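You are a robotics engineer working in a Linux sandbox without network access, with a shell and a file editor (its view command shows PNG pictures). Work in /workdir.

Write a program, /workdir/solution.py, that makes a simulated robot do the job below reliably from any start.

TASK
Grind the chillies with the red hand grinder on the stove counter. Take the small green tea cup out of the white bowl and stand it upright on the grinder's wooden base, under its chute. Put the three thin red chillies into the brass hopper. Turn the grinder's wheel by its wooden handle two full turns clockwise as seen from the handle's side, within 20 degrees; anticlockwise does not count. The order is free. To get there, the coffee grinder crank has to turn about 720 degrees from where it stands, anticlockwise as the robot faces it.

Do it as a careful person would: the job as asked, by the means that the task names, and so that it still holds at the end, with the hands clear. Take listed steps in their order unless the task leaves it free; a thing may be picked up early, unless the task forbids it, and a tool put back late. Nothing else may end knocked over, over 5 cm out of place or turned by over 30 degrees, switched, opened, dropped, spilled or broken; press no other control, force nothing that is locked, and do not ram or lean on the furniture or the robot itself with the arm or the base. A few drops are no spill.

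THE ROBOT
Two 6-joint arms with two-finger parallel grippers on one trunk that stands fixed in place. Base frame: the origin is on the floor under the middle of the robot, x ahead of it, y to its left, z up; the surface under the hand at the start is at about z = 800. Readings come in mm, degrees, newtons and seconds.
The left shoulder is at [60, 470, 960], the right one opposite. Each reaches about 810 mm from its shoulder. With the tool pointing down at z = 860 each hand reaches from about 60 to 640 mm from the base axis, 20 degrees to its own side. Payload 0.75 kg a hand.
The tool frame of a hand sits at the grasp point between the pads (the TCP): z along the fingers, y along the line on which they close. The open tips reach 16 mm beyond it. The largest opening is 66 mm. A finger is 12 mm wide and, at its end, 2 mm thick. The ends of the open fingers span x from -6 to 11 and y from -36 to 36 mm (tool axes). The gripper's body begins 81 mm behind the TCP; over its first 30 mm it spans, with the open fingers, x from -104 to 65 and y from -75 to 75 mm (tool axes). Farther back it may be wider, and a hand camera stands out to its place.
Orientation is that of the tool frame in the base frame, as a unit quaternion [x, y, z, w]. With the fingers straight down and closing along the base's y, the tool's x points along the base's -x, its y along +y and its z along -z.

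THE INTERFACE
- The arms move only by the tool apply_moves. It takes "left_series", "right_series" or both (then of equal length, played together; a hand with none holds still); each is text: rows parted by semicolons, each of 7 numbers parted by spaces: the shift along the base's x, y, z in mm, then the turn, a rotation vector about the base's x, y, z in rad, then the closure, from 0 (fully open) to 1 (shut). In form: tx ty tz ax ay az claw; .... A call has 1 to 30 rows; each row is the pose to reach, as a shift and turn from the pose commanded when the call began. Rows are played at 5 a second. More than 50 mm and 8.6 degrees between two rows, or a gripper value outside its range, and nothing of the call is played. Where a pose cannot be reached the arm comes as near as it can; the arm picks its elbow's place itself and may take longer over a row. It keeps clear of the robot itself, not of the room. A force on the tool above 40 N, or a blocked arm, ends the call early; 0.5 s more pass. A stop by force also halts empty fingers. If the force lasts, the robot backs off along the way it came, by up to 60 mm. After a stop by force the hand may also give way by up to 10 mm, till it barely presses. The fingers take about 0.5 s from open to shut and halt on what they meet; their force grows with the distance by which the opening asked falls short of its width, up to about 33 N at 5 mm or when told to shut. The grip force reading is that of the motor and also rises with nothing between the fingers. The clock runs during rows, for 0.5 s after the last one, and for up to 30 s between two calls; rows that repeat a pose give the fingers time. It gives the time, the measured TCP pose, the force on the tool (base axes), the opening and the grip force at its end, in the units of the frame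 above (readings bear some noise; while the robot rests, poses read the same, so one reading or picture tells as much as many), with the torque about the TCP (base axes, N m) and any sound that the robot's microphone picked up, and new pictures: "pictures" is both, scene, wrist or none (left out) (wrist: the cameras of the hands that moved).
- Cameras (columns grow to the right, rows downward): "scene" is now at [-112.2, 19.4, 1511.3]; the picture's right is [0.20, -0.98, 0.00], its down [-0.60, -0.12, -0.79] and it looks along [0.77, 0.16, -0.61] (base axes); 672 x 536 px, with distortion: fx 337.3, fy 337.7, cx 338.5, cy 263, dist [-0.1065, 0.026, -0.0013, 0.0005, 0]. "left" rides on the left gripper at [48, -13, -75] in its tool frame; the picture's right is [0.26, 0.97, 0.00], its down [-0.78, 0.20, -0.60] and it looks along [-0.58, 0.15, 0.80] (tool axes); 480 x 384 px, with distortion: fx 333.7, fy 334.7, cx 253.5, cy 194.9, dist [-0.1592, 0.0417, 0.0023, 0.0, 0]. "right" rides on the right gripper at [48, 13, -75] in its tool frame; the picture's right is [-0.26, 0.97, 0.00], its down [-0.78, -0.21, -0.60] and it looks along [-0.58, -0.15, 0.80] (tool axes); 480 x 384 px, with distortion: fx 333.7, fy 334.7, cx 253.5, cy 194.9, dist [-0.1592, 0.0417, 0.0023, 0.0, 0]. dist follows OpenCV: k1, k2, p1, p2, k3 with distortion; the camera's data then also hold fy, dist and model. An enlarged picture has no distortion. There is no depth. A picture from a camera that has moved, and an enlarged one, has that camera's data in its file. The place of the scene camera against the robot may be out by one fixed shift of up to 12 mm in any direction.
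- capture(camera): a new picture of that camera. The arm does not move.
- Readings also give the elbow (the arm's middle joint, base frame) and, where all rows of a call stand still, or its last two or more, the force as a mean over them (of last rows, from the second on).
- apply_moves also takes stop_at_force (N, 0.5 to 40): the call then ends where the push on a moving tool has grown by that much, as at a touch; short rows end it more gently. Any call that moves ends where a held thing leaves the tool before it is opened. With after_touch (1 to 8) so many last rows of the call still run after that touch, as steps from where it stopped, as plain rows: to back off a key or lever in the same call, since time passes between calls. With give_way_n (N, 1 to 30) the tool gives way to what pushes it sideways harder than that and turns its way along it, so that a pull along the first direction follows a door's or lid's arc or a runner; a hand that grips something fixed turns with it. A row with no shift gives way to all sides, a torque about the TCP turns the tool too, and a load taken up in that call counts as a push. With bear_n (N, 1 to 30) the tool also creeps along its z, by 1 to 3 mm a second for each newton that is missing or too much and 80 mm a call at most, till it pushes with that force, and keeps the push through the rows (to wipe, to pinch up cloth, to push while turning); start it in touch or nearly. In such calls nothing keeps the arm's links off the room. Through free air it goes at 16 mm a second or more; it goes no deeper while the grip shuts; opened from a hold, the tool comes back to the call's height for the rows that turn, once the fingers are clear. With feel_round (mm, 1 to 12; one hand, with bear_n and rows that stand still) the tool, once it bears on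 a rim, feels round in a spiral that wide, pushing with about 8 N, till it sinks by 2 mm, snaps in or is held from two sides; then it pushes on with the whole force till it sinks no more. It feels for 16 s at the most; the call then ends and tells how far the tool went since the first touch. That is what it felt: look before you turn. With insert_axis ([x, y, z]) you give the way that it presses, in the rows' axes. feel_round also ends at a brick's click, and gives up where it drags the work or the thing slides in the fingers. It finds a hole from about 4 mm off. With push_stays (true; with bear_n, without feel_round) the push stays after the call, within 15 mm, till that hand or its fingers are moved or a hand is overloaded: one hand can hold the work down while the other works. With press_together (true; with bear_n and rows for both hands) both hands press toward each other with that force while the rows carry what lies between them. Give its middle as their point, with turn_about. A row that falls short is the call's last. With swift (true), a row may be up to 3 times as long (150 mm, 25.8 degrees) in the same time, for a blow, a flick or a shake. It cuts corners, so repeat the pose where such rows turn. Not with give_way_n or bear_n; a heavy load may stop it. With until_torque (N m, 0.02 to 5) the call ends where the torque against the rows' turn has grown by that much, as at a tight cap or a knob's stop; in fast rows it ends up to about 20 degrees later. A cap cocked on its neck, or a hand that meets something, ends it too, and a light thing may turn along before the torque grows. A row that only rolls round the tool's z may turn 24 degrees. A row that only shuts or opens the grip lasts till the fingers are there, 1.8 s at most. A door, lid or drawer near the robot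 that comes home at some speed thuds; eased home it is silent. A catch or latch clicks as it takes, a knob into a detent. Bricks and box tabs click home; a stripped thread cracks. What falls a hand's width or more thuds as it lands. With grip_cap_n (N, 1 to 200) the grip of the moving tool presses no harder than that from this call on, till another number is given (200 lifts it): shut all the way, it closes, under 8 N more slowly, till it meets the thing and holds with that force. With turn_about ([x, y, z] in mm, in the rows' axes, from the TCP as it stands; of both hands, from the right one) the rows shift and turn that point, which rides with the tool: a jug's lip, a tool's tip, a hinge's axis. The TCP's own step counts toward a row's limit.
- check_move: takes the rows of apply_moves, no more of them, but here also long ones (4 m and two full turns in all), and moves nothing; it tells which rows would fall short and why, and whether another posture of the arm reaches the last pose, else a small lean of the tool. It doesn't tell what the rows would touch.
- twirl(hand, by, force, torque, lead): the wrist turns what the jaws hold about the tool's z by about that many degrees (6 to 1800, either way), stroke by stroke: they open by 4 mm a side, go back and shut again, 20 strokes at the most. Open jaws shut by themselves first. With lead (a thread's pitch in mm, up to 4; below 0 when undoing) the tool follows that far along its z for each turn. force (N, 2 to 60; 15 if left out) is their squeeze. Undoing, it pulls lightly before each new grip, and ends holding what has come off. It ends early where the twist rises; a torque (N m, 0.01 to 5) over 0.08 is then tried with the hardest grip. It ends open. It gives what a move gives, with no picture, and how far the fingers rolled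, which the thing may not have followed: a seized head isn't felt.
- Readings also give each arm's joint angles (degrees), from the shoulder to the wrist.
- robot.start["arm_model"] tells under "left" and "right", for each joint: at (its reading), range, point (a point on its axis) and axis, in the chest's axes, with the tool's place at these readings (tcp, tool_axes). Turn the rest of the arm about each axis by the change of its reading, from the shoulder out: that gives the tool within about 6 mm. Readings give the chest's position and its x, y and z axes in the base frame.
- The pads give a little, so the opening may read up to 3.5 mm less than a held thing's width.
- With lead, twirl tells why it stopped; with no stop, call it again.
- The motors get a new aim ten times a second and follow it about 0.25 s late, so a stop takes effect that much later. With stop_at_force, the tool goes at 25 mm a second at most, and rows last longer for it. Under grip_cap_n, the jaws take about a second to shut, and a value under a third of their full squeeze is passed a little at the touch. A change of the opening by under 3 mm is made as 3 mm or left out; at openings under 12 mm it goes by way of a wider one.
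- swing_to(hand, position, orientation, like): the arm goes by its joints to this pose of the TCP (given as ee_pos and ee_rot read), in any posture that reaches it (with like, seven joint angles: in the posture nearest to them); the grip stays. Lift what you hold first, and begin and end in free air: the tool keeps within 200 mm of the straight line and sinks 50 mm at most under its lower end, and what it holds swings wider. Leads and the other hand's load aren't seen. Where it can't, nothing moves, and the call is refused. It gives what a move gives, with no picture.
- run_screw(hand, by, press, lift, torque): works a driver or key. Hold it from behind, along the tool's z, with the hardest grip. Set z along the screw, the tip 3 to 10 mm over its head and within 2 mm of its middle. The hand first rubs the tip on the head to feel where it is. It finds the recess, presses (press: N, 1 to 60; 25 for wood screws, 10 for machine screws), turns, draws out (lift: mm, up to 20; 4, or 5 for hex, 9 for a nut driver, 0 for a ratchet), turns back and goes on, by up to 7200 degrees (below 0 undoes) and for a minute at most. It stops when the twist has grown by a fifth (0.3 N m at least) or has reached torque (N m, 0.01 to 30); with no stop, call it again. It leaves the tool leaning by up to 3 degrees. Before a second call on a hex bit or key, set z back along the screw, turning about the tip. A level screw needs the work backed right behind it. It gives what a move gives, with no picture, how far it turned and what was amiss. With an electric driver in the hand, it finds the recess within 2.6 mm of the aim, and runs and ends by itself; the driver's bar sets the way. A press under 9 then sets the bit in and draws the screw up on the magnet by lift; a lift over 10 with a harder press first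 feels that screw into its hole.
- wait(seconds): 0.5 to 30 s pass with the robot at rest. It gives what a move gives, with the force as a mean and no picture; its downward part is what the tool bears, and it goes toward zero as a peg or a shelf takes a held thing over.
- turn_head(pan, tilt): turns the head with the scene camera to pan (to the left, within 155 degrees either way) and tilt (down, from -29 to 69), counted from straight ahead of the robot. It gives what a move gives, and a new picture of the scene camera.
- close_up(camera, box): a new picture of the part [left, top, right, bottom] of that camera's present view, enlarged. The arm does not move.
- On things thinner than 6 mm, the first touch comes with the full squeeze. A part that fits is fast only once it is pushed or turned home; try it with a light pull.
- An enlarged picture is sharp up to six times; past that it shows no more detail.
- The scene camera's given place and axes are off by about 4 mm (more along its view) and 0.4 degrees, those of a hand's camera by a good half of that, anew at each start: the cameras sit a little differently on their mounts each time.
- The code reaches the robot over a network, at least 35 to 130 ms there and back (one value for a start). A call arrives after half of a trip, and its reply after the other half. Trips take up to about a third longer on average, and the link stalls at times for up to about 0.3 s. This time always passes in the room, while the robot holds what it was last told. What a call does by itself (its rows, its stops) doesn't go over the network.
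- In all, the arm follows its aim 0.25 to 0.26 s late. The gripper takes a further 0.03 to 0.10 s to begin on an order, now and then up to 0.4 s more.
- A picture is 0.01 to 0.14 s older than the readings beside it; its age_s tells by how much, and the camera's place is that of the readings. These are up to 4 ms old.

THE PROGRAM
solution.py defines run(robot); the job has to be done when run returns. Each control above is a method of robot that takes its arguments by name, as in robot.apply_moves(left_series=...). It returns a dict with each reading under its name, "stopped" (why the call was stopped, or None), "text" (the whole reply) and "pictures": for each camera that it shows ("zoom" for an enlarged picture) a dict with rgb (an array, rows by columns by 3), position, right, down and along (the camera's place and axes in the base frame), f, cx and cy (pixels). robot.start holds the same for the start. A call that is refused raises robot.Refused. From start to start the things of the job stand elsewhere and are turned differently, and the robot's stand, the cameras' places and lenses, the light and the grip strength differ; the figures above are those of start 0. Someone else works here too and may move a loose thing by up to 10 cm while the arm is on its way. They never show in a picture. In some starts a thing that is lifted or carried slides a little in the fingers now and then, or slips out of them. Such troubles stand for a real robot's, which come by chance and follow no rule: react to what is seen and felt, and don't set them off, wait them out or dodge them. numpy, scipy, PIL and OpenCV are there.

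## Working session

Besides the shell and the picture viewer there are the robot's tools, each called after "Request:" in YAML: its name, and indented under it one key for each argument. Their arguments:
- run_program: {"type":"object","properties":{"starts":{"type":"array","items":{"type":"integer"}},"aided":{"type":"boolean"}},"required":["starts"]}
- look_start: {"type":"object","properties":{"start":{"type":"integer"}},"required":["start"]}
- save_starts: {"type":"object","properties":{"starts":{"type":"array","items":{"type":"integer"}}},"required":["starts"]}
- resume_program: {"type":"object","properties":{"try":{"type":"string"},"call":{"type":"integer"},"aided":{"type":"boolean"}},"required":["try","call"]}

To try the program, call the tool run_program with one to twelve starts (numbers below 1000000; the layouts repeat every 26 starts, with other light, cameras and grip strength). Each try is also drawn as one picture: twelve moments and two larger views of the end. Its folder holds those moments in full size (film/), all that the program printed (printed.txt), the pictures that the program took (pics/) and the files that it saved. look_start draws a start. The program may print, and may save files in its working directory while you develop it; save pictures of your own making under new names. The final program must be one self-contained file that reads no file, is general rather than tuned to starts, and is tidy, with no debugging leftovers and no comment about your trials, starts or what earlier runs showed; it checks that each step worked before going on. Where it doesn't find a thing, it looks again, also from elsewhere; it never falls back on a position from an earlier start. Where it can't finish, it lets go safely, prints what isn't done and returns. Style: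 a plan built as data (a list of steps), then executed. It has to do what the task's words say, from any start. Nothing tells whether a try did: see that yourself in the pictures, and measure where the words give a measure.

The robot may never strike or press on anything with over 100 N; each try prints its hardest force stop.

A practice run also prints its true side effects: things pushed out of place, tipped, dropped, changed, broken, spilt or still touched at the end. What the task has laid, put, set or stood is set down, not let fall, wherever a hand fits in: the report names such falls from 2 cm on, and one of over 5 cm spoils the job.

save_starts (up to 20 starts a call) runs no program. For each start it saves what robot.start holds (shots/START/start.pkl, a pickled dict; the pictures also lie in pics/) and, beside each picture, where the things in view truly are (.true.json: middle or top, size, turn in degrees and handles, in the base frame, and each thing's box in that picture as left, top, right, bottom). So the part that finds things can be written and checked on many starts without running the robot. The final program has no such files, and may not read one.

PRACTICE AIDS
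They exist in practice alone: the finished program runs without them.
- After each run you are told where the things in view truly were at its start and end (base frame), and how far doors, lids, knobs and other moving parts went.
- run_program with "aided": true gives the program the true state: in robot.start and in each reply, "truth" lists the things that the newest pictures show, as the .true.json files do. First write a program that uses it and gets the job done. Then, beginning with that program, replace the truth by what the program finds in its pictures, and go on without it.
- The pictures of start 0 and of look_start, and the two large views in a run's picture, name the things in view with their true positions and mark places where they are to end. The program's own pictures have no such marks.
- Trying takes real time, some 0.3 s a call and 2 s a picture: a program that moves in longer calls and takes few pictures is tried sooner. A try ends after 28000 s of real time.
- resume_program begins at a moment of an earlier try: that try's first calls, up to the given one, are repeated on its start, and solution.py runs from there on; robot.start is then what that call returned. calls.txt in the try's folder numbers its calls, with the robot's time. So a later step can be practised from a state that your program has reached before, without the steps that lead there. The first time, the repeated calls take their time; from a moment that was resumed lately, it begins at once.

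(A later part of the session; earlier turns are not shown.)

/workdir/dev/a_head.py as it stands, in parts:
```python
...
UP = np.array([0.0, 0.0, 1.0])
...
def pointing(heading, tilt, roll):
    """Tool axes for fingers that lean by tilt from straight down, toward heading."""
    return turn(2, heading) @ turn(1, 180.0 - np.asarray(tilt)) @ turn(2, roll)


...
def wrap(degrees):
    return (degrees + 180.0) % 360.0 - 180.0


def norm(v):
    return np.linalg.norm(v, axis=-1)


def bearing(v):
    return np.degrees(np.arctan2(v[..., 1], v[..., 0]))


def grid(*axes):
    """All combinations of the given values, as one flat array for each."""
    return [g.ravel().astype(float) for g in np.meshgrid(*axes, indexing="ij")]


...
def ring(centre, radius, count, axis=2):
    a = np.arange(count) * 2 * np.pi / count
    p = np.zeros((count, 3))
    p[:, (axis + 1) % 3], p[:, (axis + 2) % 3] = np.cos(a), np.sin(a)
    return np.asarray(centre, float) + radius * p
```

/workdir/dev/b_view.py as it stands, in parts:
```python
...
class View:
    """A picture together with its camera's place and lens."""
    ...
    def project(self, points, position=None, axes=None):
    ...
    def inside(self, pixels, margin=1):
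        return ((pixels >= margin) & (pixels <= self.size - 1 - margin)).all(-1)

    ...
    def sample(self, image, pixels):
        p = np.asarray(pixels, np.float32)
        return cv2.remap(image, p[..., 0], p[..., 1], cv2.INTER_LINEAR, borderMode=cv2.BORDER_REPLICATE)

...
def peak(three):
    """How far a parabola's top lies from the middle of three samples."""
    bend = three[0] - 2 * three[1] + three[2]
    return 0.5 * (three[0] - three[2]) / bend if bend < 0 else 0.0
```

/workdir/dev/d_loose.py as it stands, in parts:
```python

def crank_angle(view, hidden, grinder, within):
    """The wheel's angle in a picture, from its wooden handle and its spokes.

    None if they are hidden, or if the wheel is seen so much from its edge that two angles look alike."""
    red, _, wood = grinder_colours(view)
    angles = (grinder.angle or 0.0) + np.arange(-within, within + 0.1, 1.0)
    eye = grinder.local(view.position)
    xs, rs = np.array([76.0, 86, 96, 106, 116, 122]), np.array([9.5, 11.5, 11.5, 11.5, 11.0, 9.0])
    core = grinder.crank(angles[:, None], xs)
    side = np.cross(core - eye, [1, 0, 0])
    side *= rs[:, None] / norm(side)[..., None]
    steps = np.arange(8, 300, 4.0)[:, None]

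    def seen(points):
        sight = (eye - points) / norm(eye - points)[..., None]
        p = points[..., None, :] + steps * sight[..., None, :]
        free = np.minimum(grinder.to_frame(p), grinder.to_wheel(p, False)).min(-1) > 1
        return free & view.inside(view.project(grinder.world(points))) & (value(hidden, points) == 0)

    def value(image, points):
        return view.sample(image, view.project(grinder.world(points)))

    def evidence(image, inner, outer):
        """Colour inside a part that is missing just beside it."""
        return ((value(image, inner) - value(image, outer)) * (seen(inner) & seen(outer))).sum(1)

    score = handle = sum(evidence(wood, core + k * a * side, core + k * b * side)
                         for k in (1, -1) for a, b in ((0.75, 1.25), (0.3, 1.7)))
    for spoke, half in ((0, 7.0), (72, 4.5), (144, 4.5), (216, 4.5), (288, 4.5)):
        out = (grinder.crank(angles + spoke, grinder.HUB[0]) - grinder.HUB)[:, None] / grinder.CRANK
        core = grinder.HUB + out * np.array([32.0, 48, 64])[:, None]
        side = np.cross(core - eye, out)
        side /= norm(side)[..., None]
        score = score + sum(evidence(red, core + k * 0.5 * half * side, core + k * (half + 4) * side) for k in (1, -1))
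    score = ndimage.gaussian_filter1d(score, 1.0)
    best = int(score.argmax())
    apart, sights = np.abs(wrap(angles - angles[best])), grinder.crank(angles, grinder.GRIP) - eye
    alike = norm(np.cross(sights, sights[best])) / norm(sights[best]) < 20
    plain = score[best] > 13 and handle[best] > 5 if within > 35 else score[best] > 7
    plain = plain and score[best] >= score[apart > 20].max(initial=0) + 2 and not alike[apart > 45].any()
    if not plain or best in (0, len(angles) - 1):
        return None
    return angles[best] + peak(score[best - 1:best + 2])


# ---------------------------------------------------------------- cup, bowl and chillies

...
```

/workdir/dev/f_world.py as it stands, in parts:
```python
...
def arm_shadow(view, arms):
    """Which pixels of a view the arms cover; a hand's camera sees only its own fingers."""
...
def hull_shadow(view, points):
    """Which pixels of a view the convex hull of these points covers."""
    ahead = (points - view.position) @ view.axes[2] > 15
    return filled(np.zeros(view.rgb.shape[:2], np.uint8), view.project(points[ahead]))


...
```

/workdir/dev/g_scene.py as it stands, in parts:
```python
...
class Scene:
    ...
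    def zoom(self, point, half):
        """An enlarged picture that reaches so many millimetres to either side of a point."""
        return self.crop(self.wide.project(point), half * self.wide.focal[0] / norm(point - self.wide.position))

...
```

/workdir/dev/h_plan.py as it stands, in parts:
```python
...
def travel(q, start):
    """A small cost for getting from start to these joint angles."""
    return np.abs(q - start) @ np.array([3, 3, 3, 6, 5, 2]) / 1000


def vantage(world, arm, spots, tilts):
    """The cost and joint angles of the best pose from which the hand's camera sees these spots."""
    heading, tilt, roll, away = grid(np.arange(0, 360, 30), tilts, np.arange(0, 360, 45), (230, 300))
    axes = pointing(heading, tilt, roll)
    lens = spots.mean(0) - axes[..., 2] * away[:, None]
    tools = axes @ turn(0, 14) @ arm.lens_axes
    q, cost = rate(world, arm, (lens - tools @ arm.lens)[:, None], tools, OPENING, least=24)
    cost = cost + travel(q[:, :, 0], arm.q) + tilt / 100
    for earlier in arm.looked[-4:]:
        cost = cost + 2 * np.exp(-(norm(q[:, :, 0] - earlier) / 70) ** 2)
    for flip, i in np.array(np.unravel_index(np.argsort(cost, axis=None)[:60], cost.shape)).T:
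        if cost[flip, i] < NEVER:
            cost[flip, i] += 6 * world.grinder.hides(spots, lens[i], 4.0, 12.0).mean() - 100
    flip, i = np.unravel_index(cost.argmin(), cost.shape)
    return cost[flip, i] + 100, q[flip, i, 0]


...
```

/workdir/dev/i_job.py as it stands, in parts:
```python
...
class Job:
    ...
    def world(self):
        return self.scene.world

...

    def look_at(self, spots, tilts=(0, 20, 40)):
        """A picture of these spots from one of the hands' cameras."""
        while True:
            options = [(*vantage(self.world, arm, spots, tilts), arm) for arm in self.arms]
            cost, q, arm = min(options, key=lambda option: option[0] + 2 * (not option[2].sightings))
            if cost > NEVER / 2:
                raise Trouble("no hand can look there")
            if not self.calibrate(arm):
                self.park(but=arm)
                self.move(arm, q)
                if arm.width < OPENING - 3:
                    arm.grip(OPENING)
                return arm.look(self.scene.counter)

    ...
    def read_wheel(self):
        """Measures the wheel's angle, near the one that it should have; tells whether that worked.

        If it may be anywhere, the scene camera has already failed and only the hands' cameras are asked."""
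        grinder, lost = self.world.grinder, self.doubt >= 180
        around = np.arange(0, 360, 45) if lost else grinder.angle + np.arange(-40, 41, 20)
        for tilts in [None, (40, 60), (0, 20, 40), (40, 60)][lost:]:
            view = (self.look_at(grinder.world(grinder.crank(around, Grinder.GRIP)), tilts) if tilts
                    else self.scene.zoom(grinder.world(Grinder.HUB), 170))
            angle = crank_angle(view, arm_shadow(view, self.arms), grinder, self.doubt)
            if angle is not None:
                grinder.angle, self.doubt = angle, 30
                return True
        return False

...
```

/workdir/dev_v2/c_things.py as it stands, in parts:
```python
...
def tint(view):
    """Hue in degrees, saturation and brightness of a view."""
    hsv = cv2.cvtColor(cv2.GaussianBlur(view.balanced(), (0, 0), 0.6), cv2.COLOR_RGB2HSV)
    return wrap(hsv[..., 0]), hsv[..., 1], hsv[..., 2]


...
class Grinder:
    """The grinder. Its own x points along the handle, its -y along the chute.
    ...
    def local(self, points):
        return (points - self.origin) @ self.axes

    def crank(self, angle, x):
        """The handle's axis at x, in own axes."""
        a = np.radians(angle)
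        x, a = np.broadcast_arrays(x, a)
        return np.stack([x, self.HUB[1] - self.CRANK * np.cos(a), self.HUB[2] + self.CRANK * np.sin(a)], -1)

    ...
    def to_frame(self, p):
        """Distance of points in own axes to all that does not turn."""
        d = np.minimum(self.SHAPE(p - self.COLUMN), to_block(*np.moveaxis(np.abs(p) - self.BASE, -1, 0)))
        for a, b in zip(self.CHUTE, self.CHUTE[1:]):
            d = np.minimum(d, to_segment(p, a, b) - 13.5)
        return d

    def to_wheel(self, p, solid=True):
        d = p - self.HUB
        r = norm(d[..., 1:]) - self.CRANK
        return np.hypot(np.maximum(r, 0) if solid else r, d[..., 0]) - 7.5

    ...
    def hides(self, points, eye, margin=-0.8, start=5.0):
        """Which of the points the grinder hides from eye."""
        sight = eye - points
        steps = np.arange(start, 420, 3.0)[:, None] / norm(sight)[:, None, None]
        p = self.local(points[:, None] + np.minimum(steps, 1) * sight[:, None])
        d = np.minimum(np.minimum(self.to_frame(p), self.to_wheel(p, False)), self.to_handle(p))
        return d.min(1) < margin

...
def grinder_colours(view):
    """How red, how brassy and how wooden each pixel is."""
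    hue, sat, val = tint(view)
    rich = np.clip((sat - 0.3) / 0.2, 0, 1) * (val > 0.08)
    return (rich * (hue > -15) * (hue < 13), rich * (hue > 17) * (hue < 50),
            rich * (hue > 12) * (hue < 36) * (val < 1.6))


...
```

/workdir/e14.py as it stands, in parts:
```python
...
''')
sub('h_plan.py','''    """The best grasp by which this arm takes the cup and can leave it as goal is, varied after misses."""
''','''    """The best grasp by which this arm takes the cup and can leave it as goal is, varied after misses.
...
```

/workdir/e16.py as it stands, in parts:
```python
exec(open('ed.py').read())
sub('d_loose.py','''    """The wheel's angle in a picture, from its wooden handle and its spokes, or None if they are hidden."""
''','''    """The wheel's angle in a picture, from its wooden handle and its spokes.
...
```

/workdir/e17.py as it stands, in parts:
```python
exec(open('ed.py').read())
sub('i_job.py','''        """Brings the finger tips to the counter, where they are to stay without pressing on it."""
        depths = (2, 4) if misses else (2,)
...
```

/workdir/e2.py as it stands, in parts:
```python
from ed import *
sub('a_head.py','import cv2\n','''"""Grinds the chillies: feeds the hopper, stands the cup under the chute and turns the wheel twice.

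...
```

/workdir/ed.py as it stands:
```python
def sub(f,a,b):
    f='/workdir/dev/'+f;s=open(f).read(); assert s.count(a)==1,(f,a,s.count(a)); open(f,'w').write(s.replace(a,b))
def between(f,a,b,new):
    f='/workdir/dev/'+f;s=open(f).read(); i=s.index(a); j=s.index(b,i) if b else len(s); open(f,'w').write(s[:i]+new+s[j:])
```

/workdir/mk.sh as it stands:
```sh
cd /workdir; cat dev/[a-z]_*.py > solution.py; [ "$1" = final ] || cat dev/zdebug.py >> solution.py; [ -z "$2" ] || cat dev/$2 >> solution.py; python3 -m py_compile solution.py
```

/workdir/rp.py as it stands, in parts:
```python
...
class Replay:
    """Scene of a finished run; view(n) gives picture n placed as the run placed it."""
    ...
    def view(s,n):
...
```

View /workdir/m0.png

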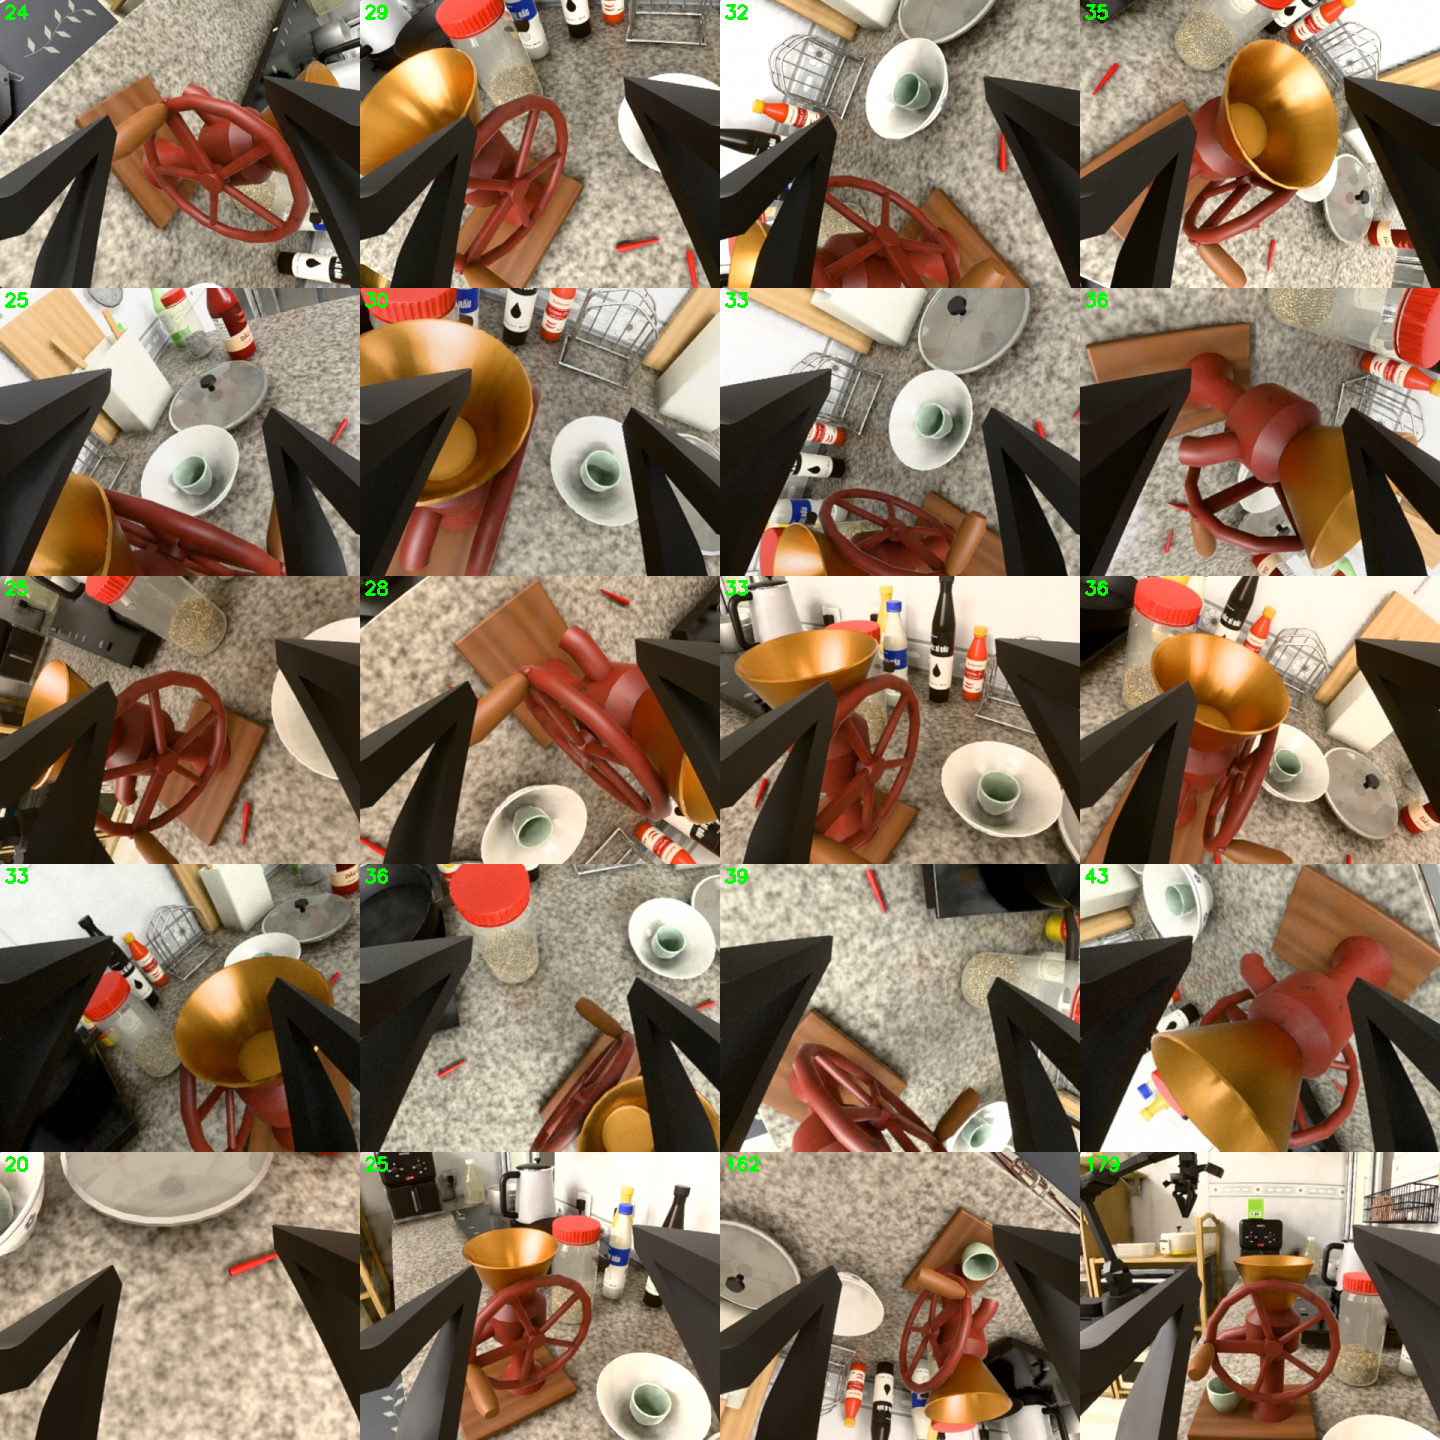

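```bash
cd /workdir; cat > t45.py <<'E'
exec(open('rp.py').read())
data=[]
for d in sorted(glob.glob('runs/02[0-5]_start*')):
    run=os.path.basename(d)
    try: R=Replay(run)
    except Exception as e: continue
    L=open(d+'/log.txt',errors='ignore').read().split('\n')
    k=0
    looks=[]
    for l in L:
        if "(0, 12)" in l or 'place_grinder' in l or "(0,)" in l: break
        if ' look ' in l: looks.append(k);k+=1
    g=R.W.grinder;g.angle=None
    n=int(os.path.basename(sorted(glob.glob(d+'/pics/*zoom*.png'))[0])[:3])
    for n in [n]+[R.hand[k] for k in looks if k<len(R.hand)]:
        v=R.view(n);hub=g.world(g.HUB)
        if v.inside(v.project(hub),20) and (v.arm is None or 190<norm(hub-v.position)<520):
            h=arm_shadow(v,R.arms);scene=v.arm is None;v.arm=None
            data.append((run,n,scene,v.__dict__,np.packbits(h),(g.origin[0],g.origin[1],g.yaw)))
pickle.dump(data,open('/tmp/wheel.pkl','wb'));print(len(data),sum(d[2] for d in data))
E
python3 t45.py
cat > t46.py <<'E'
exec(open('rp.py').read())
data=pickle.load(open('/tmp/wheel.pkl','rb'))
def items():
    for run,n,scene,vd,h,g in data:
        v=View.__new__(View);v.__dict__=vd
        yield run,n,scene,v,np.unpackbits(h)[:v.rgb.shape[0]*v.rgb.shape[1]].reshape(v.rgb.shape[:2]),Grinder(*g)
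if __name__=='__main__':
    for sc in (True,False):
        res=[(run,n,crank_angle(v,h,g,180)) for run,n,scene,v,h,g in items() if scene==sc]
        print('scene' if sc else 'hand',len(res),'none',sum(r[2] is None for r in res),'good',sum(r[2] is not None and abs(r[2])<12 for r in res),'bad',[(r[0],r[1],round(r[2])) for r in res if r[2] is not None and abs(r[2])>=12])
E
time python3 t46.py
```

```text
257 60
scene 60 none 28 good 32 bad []
hand 197 none 137 good 58 bad [('025_start190', 25, 143), ('025_start203', 25, 74)]
real	4m23.191s
user	4m5.579s
sys	0m16.468s
```

```bash
cd /workdir; grep -n "read_wheel\|TROUBLE" runs/025_start190/log.txt | head; cat > e18.py <<'E'
exec(open('ed.py').read())
between('d_loose.py','def crank_angle(','    score = ndimage.gaussian_filter1d(score, 1.0)','''def crank_angle(view, hidden, grinder, within):
    """The wheel's angle in a picture, from its wooden handle and its spokes.

    None if they are hidden, or if the wheel is seen so much from its edge that two angles look alike."""
    red, _, wood = grinder_colours(view)
    angles = (grinder.angle or 0.0) + np.arange(-within, within + 0.1, 1.0)
    eye = grinder.local(view.position)
    xs, rs = np.array([76.0, 86, 96, 106, 116, 122]), np.array([9.5, 11.5, 11.5, 11.5, 11.0, 9.0])
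    core = grinder.crank(angles[:, None], xs)
    side = np.cross(core - eye, [1, 0, 0])
    side *= rs[:, None] / norm(side)[..., None]
    steps = np.arange(8, 300, 4.0)[:, None]
    board = np.array(grid([-1, 1], [-1, 1], [0, 1])).T * (grinder.BASE + 3)
    hopper = np.vstack([ring(grinder.COLUMN + UP * z, r + 4, 24) for r, z in (grinder.THROAT, grinder.RIM)])
    brown = hidden | hull_shadow(view, grinder.world(board)) | hull_shadow(view, grinder.world(hopper))

    def seen(points, mask):
        sight = (eye - points) / norm(eye - points)[..., None]
        p = points[..., None, :] + steps * sight[..., None, :]
        free = np.minimum(grinder.to_frame(p), grinder.to_wheel(p, False)).min(-1) > 1
        return free & view.inside(view.project(grinder.world(points))) & (value(mask, points) == 0)

    def value(image, points):
        return view.sample(image, view.project(grinder.world(points)))

    def evidence(image, inner, outer, mask):
        """Colour inside a part that is missing just beside it."""
        return ((value(image, inner) - value(image, outer)) * (seen(inner, mask) & seen(outer, mask))).sum(1)

    score = handle = sum(evidence(wood, core + k * a * side, core + k * b * side, brown)
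                         for k in (1, -1) for a, b in ((0.75, 1.25), (0.3, 1.7)))
    for spoke, half in ((0, 7.0), (72, 4.5), (144, 4.5), (216, 4.5), (288, 4.5)):
        out = (grinder.crank(angles + spoke, grinder.HUB[0]) - grinder.HUB)[:, None] / grinder.CRANK
        core = grinder.HUB + out * np.array([32.0, 48, 64])[:, None]
        side = np.cross(core - eye, out)
        side /= norm(side)[..., None]
        score = score + sum(evidence(red, core + k * 0.5 * half * side, core + k * (half + 4) * side, hidden)
                            for k in (1, -1))
''')
sub('h_plan.py','''def vantage(world, arm, spots, tilts):
    """The cost and joint angles of the best pose from which the hand's camera sees these spots."""
    heading, tilt, roll, away = grid(np.arange(0, 360, 30), tilts, np.arange(0, 360, 45), (230, 300))
    axes = pointing(heading, tilt, roll)
    lens = spots.mean(0) - axes[..., 2] * away[:, None]
''','''def vantage(world, arm, spots, tilts, face=UP):
    """The cost and joint angles of the best pose from which the hand's camera sees these spots.

    It rather looks at them from the side that face points to; the longer face is, the more that counts."""
    heading, tilt, roll, away = grid(np.arange(0, 360, 30), tilts, np.arange(0, 360, 45), (230, 300))
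    axes = pointing(heading, tilt, roll)
    lens = spots.mean(0) - axes[..., 2] * away[:, None] * max(1, norm(spots - spots.mean(0)).max() / 68)
''')
sub('h_plan.py','travel(q[:, :, 0], arm.q) + tilt / 100','travel(q[:, :, 0], arm.q) + 1.5 * axes[..., 2] @ face')
sub('i_job.py','def look_at(self, spots, tilts=(0, 20, 40)):','def look_at(self, spots, tilts=(0, 20, 40), face=UP):')
sub('i_job.py','vantage(self.world, arm, spots, tilts), arm)','vantage(self.world, arm, spots, tilts, face), arm)')
sub('i_job.py','''        for tilts in [None, (40, 60), (0, 20, 40), (40, 60)][lost:]:
            view = (self.look_at(grinder.world(grinder.crank(around, Grinder.GRIP)), tilts) if tilts
                    else self.scene.zoom(grinder.world(Grinder.HUB), 170))
''','''        spots = grinder.world(grinder.crank(around, Grinder.GRIP))
        for tilts in [None, (50, 65, 80), (0, 20, 40), (40, 60, 80)][lost:]:
            view = (self.look_at(spots, tilts, 3 * grinder.axes[:, 0]) if tilts
                    else self.scene.zoom(grinder.world(Grinder.HUB), 170))
''')
E
python3 e18.py; time python3 t46.py
```

```text
14: 24    46 read_wheel True 0.038259729743003845 (89s)
95:124   263 read_wheel True -1.4959866255521774 
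135:184   434 read_wheel True 715.5028555542231 
scene 60 none 34 good 25 bad [('024_start165', 3, 68)]
hand 197 none 139 good 56 bad [('025_start190', 25, 143), ('025_start203', 25, 73)]
real	4m31.973s
user	4m12.497s
sys	0m17.817s
```

```bash
cd /workdir; cat > t47.py <<'E'
__name__='x'
exec(open('t46.py').read())
ims=[]
for run,n,scene,v,h,g in items():
    for r,m,a in (('024_start165',3,68),('025_start190',25,143),('025_start203',25,73)):
        if (run,n)==(r,m):
            red,_,wood=grinder_colours(v)
            im=v.rgb[...,::-1].copy()
            w=np.dstack([wood*255,wood*255,red*255]).astype(np.uint8);w[h>0]//=3
            for ang,c in ((0,(0,255,0)),(a,(255,0,255))):
                for x in (76,96,122):
                    p=tuple(np.int32(v.project(g.world(g.crank(ang,float(x))))))
                    cv2.circle(im,p,3,c,-1);cv2.circle(w,p,3,c,-1)
            ims+=[im,w]
ims=[cv2.resize(i,(480,384)) for i in ims]
cv2.imwrite('m0.png',np.vstack([np.hstack(ims[0::2]),np.hstack(ims[1::2])]))
E
python3 t47.py
```

```text
(no output)
```

View /workdir/m0.png

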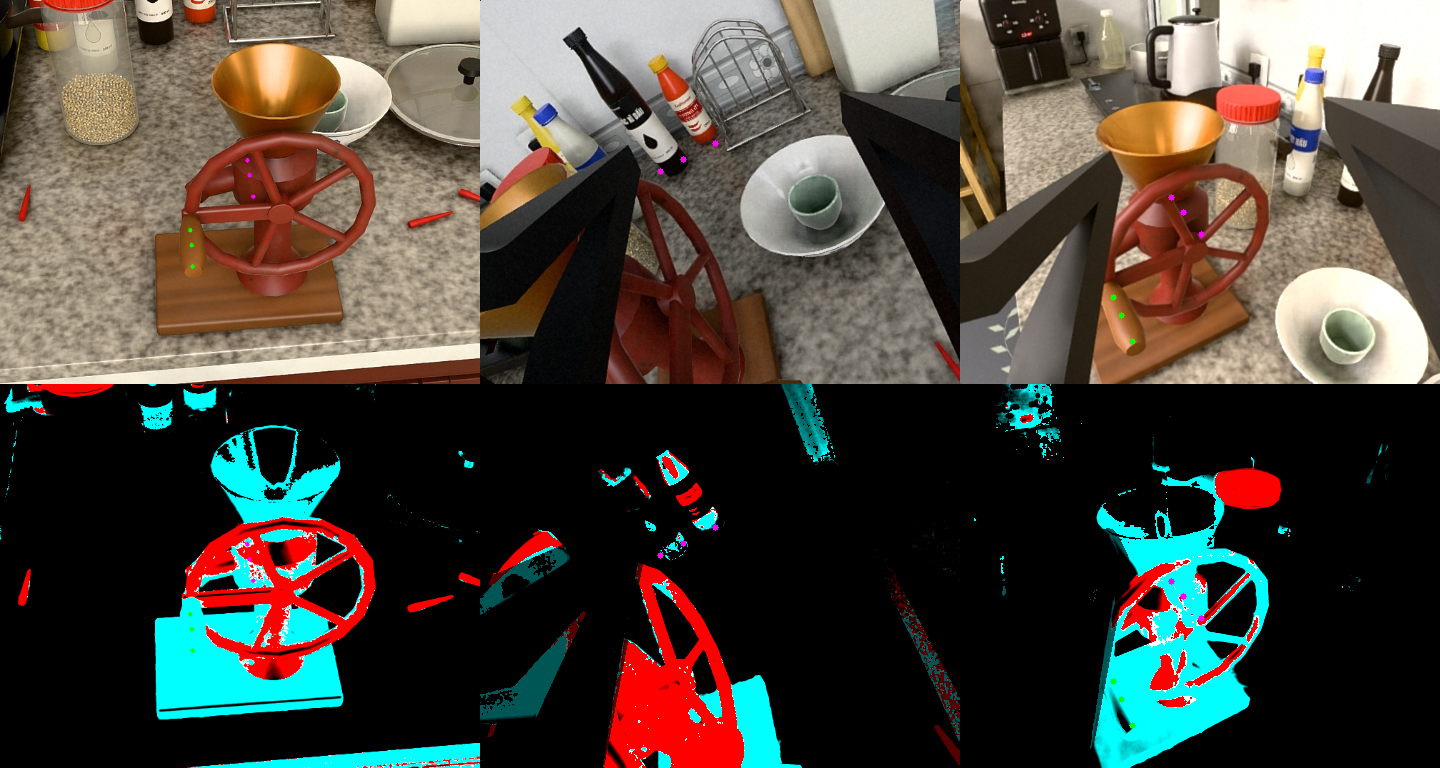

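```bash
cd /workdir; cat > t48.py <<'E'
__name__='x'
exec(open('t46.py').read())
rows=[]
for run,n,scene,v,h,g in items():
    hue,sat,val=tint(v);g.angle=0.0
    def get(P):
        P=g.world(P);px=v.project(P[None]);ok=v.inside(px)[0]&(v.sample(h,px)[0]==0)&~g.hides(P,v.position,-1,16)
        return [v.sample(i,px)[0][ok] for i in (hue,sat,val)]
    rim=get(ring(g.HUB,g.CRANK-1,48,axis=0))
    core=g.crank(0.0,np.array([80.,88,96,104,112]));side=np.cross(core-g.local(v.position),[1,0,0]);side/=norm(side)[:,None]
    hd=get(np.vstack([core+k*side for k in (-7,-2.5,2.5,7)]))
    if len(rim[0])>8 and len(hd[0])>10:
        p=np.median(rim[0][rim[1]>0.3]) if (rim[1]>0.3).any() else np.nan
        rows.append([scene,p,*(np.percentile(rim[0],[10,90])-p),*np.percentile(hd[0]-p,[10,50,90]),np.percentile(hd[1],10),np.percentile(hd[2],90),np.percentile(hd[0],50)])
R=np.array(rows,float);np.set_printoptions(precision=2)
print('paint, rim10, rim90, handle 10/50/90 rel, sat10, val90, abs')
for sc in (1,0):
    r=R[R[:,0]==sc];print(len(r));print(np.nanpercentile(r[:,1:],[0,5,25,50,75,95,100],axis=0))
E
python3 t48.py
```

```text
paint, rim10, rim90, handle 10/50/90 rel, sat10, val90, abs
45
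[[  1.26 -13.56   2.62   9.27  17.25  17.92   0.28   0.9   24.18]
 [  2.98 -12.15   3.1   10.44  17.59  18.64   0.3    0.95  24.46]
 [  4.16  -9.73   4.29  12.49  18.72  19.95   0.31   1.01  25.14]
 [  6.48  -7.43   5.93  15.27  19.81  21.82   0.45   1.13  26.79]
 [  8.91  -5.29  23.24  17.47  21.28  23.21   0.58   1.23  27.72]
 [ 10.21  -4.13  26.4   23.13  24.43  25.6    0.64   1.25  29.1 ]
 [ 11.54  -2.7   28.13  23.92  25.62  26.76   0.68   1.27  30.39]]
36
[[  6.41 -44.71   1.69 -19.91 -10.67  -8.11   0.27   0.61  23.87]
 [  7.39 -21.84   1.82 -15.07  -9.1   -5.6    0.29   0.64  24.18]
 [ 10.68  -9.42   2.56   6.55  14.03  16.51   0.33   0.71  27.17]
 [ 12.01  -4.17   3.22   9.68  15.94  17.68   0.42   1.17  28.29]
 [ 14.66  -3.24   4.08  13.46  18.    19.58   0.56   1.26  30.23]
 [ 34.71  -2.01  15.24  16.1   20.96  22.59   0.71   1.57  32.35]
 [ 35.72  -1.77  25.23  19.61  21.12  23.41   0.74   1.78  32.89]]
```

```bash
cd /workdir; cat > e19.py <<'E'
exec(open('ed.py').read())
between('d_loose.py','def crank_angle(','# ---------------------------------------------------------------- cup, bowl','''def crank_angle(view, hidden, grinder, within):
    """The wheel's angle in a picture, from its wooden handle and its spokes.

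    None if they are hidden, or if the wheel is seen so much from its edge that two angles look alike."""
    hue, sat, val = tint(view)
    rich = np.clip((sat - 0.22) / 0.15, 0, 1) * (val > 0.08)
    red, wood = rich * (hue > -15) * (hue < 18), rich * (hue > 18) * (hue < 40)
    board = np.array(grid([-1, 1], [-1, 1], [0, 1])).T * (grinder.BASE + 3)
    hopper = np.vstack([ring(grinder.COLUMN + UP * z, r + 4, 24) for r, z in (grinder.THROAT, grinder.RIM)])
    brown = hull_shadow(view, grinder.world(board)) | hull_shadow(view, grinder.world(hopper))
    angles, eye = (grinder.angle or 0.0) + np.arange(-within, within + 0.1, 1.0), grinder.local(view.position)

    def value(image, points):
        return view.sample(image, view.project(grinder.world(points)))

    def seen(points):
        p = points[..., None, :] + np.arange(8, 240, 5.0)[:, None] * unit(eye - points)[..., None, :]
        free = np.minimum(grinder.to_frame(p), grinder.to_wheel(p, False)).min(-1) > 1
        return free & view.inside(view.project(grinder.world(points))) & (value(hidden, points) == 0)

    core = grinder.crank(angles[:, None], np.array([76.0, 86, 96, 106, 116, 122]))
    side = unit(np.cross(core - eye, [1, 0, 0])) * np.array([9.5, 11.5, 11.5, 11.5, 11.0, 9.0])[:, None]
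    score = np.zeros(len(angles))
    for inner, outer in ((core + a * side, core + b * side) for a, b in ((0.75, 1.25), (-0.75, -1.25), (0.3, 1.7),
                                                                         (-0.3, -1.7))):
        shown, wooden = seen(inner), value(wood, inner)
        telling = shown & seen(outer) & (value(brown, outer) == 0)
        score += ((wooden - value(wood, outer)) * telling - (1 - wooden) * shown).sum(1)
    for spoke, half in ((0, 7.0), (72, 4.5), (144, 4.5), (216, 4.5), (288, 4.5)):
        out = (grinder.crank(angles + spoke, grinder.HUB[0]) - grinder.HUB)[:, None] / grinder.CRANK
        core = grinder.HUB + out * np.array([32.0, 48, 64])[:, None]
        side = unit(np.cross(core - eye, out))
        for inner, outer in ((core + k * 0.5 * half * side, core + k * (half + 4) * side) for k in (1, -1)):
            score += ((value(red, inner) - value(red, outer)) * (seen(inner) & seen(outer))).sum(1)
    score = ndimage.gaussian_filter1d(score, 1.0)
    best = int(score.argmax())
    apart, sights = np.abs(wrap(angles - angles[best])), grinder.crank(angles, grinder.GRIP) - eye
    alike = norm(np.cross(sights, unit(sights[best]))) < 20
    lead = score[best] - score[apart > 20].max(initial=0)
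    if DEBUG_WHEEL: return angles[best], score[best], lead, alike[apart > 45].any()
    if lead < (9 if within > 35 else 6) or alike[apart > 45].any() or best in (0, len(angles) - 1):
        return None
    return angles[best] + peak(score[best - 1:best + 2])


''')
sub('a_head.py','''def bearing(v):''','''def unit(v):
    return v / norm(v)[..., None]


def bearing(v):''')
E
python3 e19.py; cat > t49.py <<'E'
__name__='x'
exec(open('t46.py').read())
DEBUG_WHEEL=True
k=int(sys.argv[1]);res=[]
for i,(run,n,scene,v,h,g) in enumerate(items()):
    if i%2==k: res.append((run,n,scene,*crank_angle(v,h,g,180)))
pickle.dump(res,open('/tmp/w%d.pkl'%k,'wb'))
E
cat > t50.py <<'E'
import pickle,numpy as np
res=sum((pickle.load(open('/tmp/w%d.pkl'%k,'rb')) for k in (0,1)),[])
for sc in (True,False):
    r=[x for x in res if x[2]==sc]
    good=[x for x in r if abs(x[3])<12];bad=[x for x in r if abs(x[3])>=12]
    print('scene' if sc else 'hand',len(r),'right',len(good),'alike',sum(x[6] for x in good),'leads of right',np.sort([round(x[5]) for x in good if not x[6]]).tolist())
    print('  errors',np.percentile([abs(x[3]) for x in good if x[5]>6 and not x[6]],[50,90,100]))
    print('  wrong',[(x[0],x[1],int(x[3]),round(x[4],1),round(x[5],1),bool(x[6])) for x in sorted(bad,key=lambda x:-x[5])[:7]])
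E
time (python3 t49.py 0 & python3 t49.py 1; wait); python3 t50.py
```

```text
scene 60 right 51 alike 16 leads of right [0, 0, 1, 8, 8, 9, 10, 10, 11, 11, 11, 12, 12, 12, 13, 15, 15, 17, 19, 19, 19, 20, 20, 20, 22, 22, 22, 24, 24, 25, 25, 26, 27, 30, 32]
  errors [1.  1.9 3. ]
  wrong [('024_start168', 3, -91, np.float64(22.4), np.float64(4.5), True), ('025_start168', 3, -91, np.float64(22.4), np.float64(4.5), True), ('025_start194', 3, -90, np.float64(20.8), np.float64(4.3), True), ('024_start176', 7, 65, np.float64(10.7), np.float64(1.2), False), ('023_start150', 7, 66, np.float64(10.8), np.float64(0.8), False), ('025_start193', 3, -92, np.float64(21.7), np.float64(0.2), True), ('023_start131', 3, -69, np.float64(9.4), np.float64(0.0), False)]
hand 197 right 147 alike 10 leads of right [0, 0, 0, 0, 0, 0, 0, 0, 0, 0, 0, 0, 0, 0, 1, 1, 1, 1, 1, 1, 1, 1, 2, 2, 2, 2, 2, 2, 2, 3, 3, 3, 3, 3, 3, 3, 4, 4, 4, 4, 4, 4, 4, 4, 4, 4, 4, 5, 5, 5, 5, 5, 5, 5, 5, 6, 6, 6, 6, 6, 6, 6, 6, 6, 7, 8, 8, 8, 8, 9, 9, 10, 10, 10, 10, 10, 10, 11, 11, 11, 11, 11, 11, 11, 11, 11, 11, 11, 11, 12, 12, 12, 12, 12, 12, 12, 12, 12, 12, 12, 13, 13, 13, 13, 13, 13, 13, 13, 13, 13, 13, 13, 14, 14, 15, 15, 15, 15, 16, 16, 16, 17, 19, 19, 19, 19, 20, 20, 21, 21, 21, 23, 25, 25, 27, 31, 32]
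  errors [1. 2. 4.]
  wrong [('022_start111', 172, 144, np.float64(9.1), np.float64(4.6), False), ('025_start184', 25, -30, np.float64(6.6), np.float64(3.7), False), ('022_start106', 154, -43, np.float64(6.5), np.float64(1.1), False), ('024_start168', 133, 66, np.float64(11.6), np.float64(1.0), False), ('021_start48', 144, 139, np.float64(5.0), np.float64(0.9), False), ('021_start48', 150, 153, np.float64(5.3), np.float64(0.9), False), ('022_start106', 148, 22, np.float64(4.3), np.float64(0.7), False)]
real	1m28.539s
user	2m46.216s
sys	0m8.662s
```

```bash
cd /workdir; cat > e20.py <<'E'
exec(open('ed.py').read())
sub('d_loose.py','''    if DEBUG_WHEEL: return angles[best], score[best], lead, alike[apart > 45].any()
    if lead < (9 if within > 35 else 6) or''','''    if lead < (7.5 if within > 35 else 5) or''')
sub('d_loose.py','''    for inner, outer in ((core + a * side, core + b * side) for a, b in ((0.75, 1.25), (-0.75, -1.25), (0.3, 1.7),
                                                                         (-0.3, -1.7))):
        shown, wooden''','''    for within_edge, beyond_edge in ((0.75, 1.25), (-0.75, -1.25), (0.3, 1.7), (-0.3, -1.7)):
        inner, outer = core + within_edge * side, core + beyond_edge * side
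        shown, wooden''')
sub('d_loose.py','''        for inner, outer in ((core + k * 0.5 * half * side, core + k * (half + 4) * side) for k in (1, -1)):
''','''        for across in (side, -side):
            inner, outer = core + 0.5 * half * across, core + (half + 4) * across
''')
sub('d_loose.py','''    None if they are hidden, or if the wheel is seen so much from its edge that two angles look alike."""
    hue''','''    A part counts where its colour ends at its edges, and a handle counts against an angle where its wood is missing.
    None if too little is seen, or if the wheel is seen so much from its edge that two angles look alike."""
    hue''')
E
python3 e20.py; sh mk.sh dev; awk 'length>120' dev/[a-z]_*.py; python3 -m pyflakes solution.py 2>&1 | head -5; grep -n "grinder_colours" dev/*.py
```

```text
python3.13: No module named pyflakes
dev/c_things.py:199:def grinder_colours(view):
dev/c_things.py:209:    red, brass, wood = grinder_colours(view)
```

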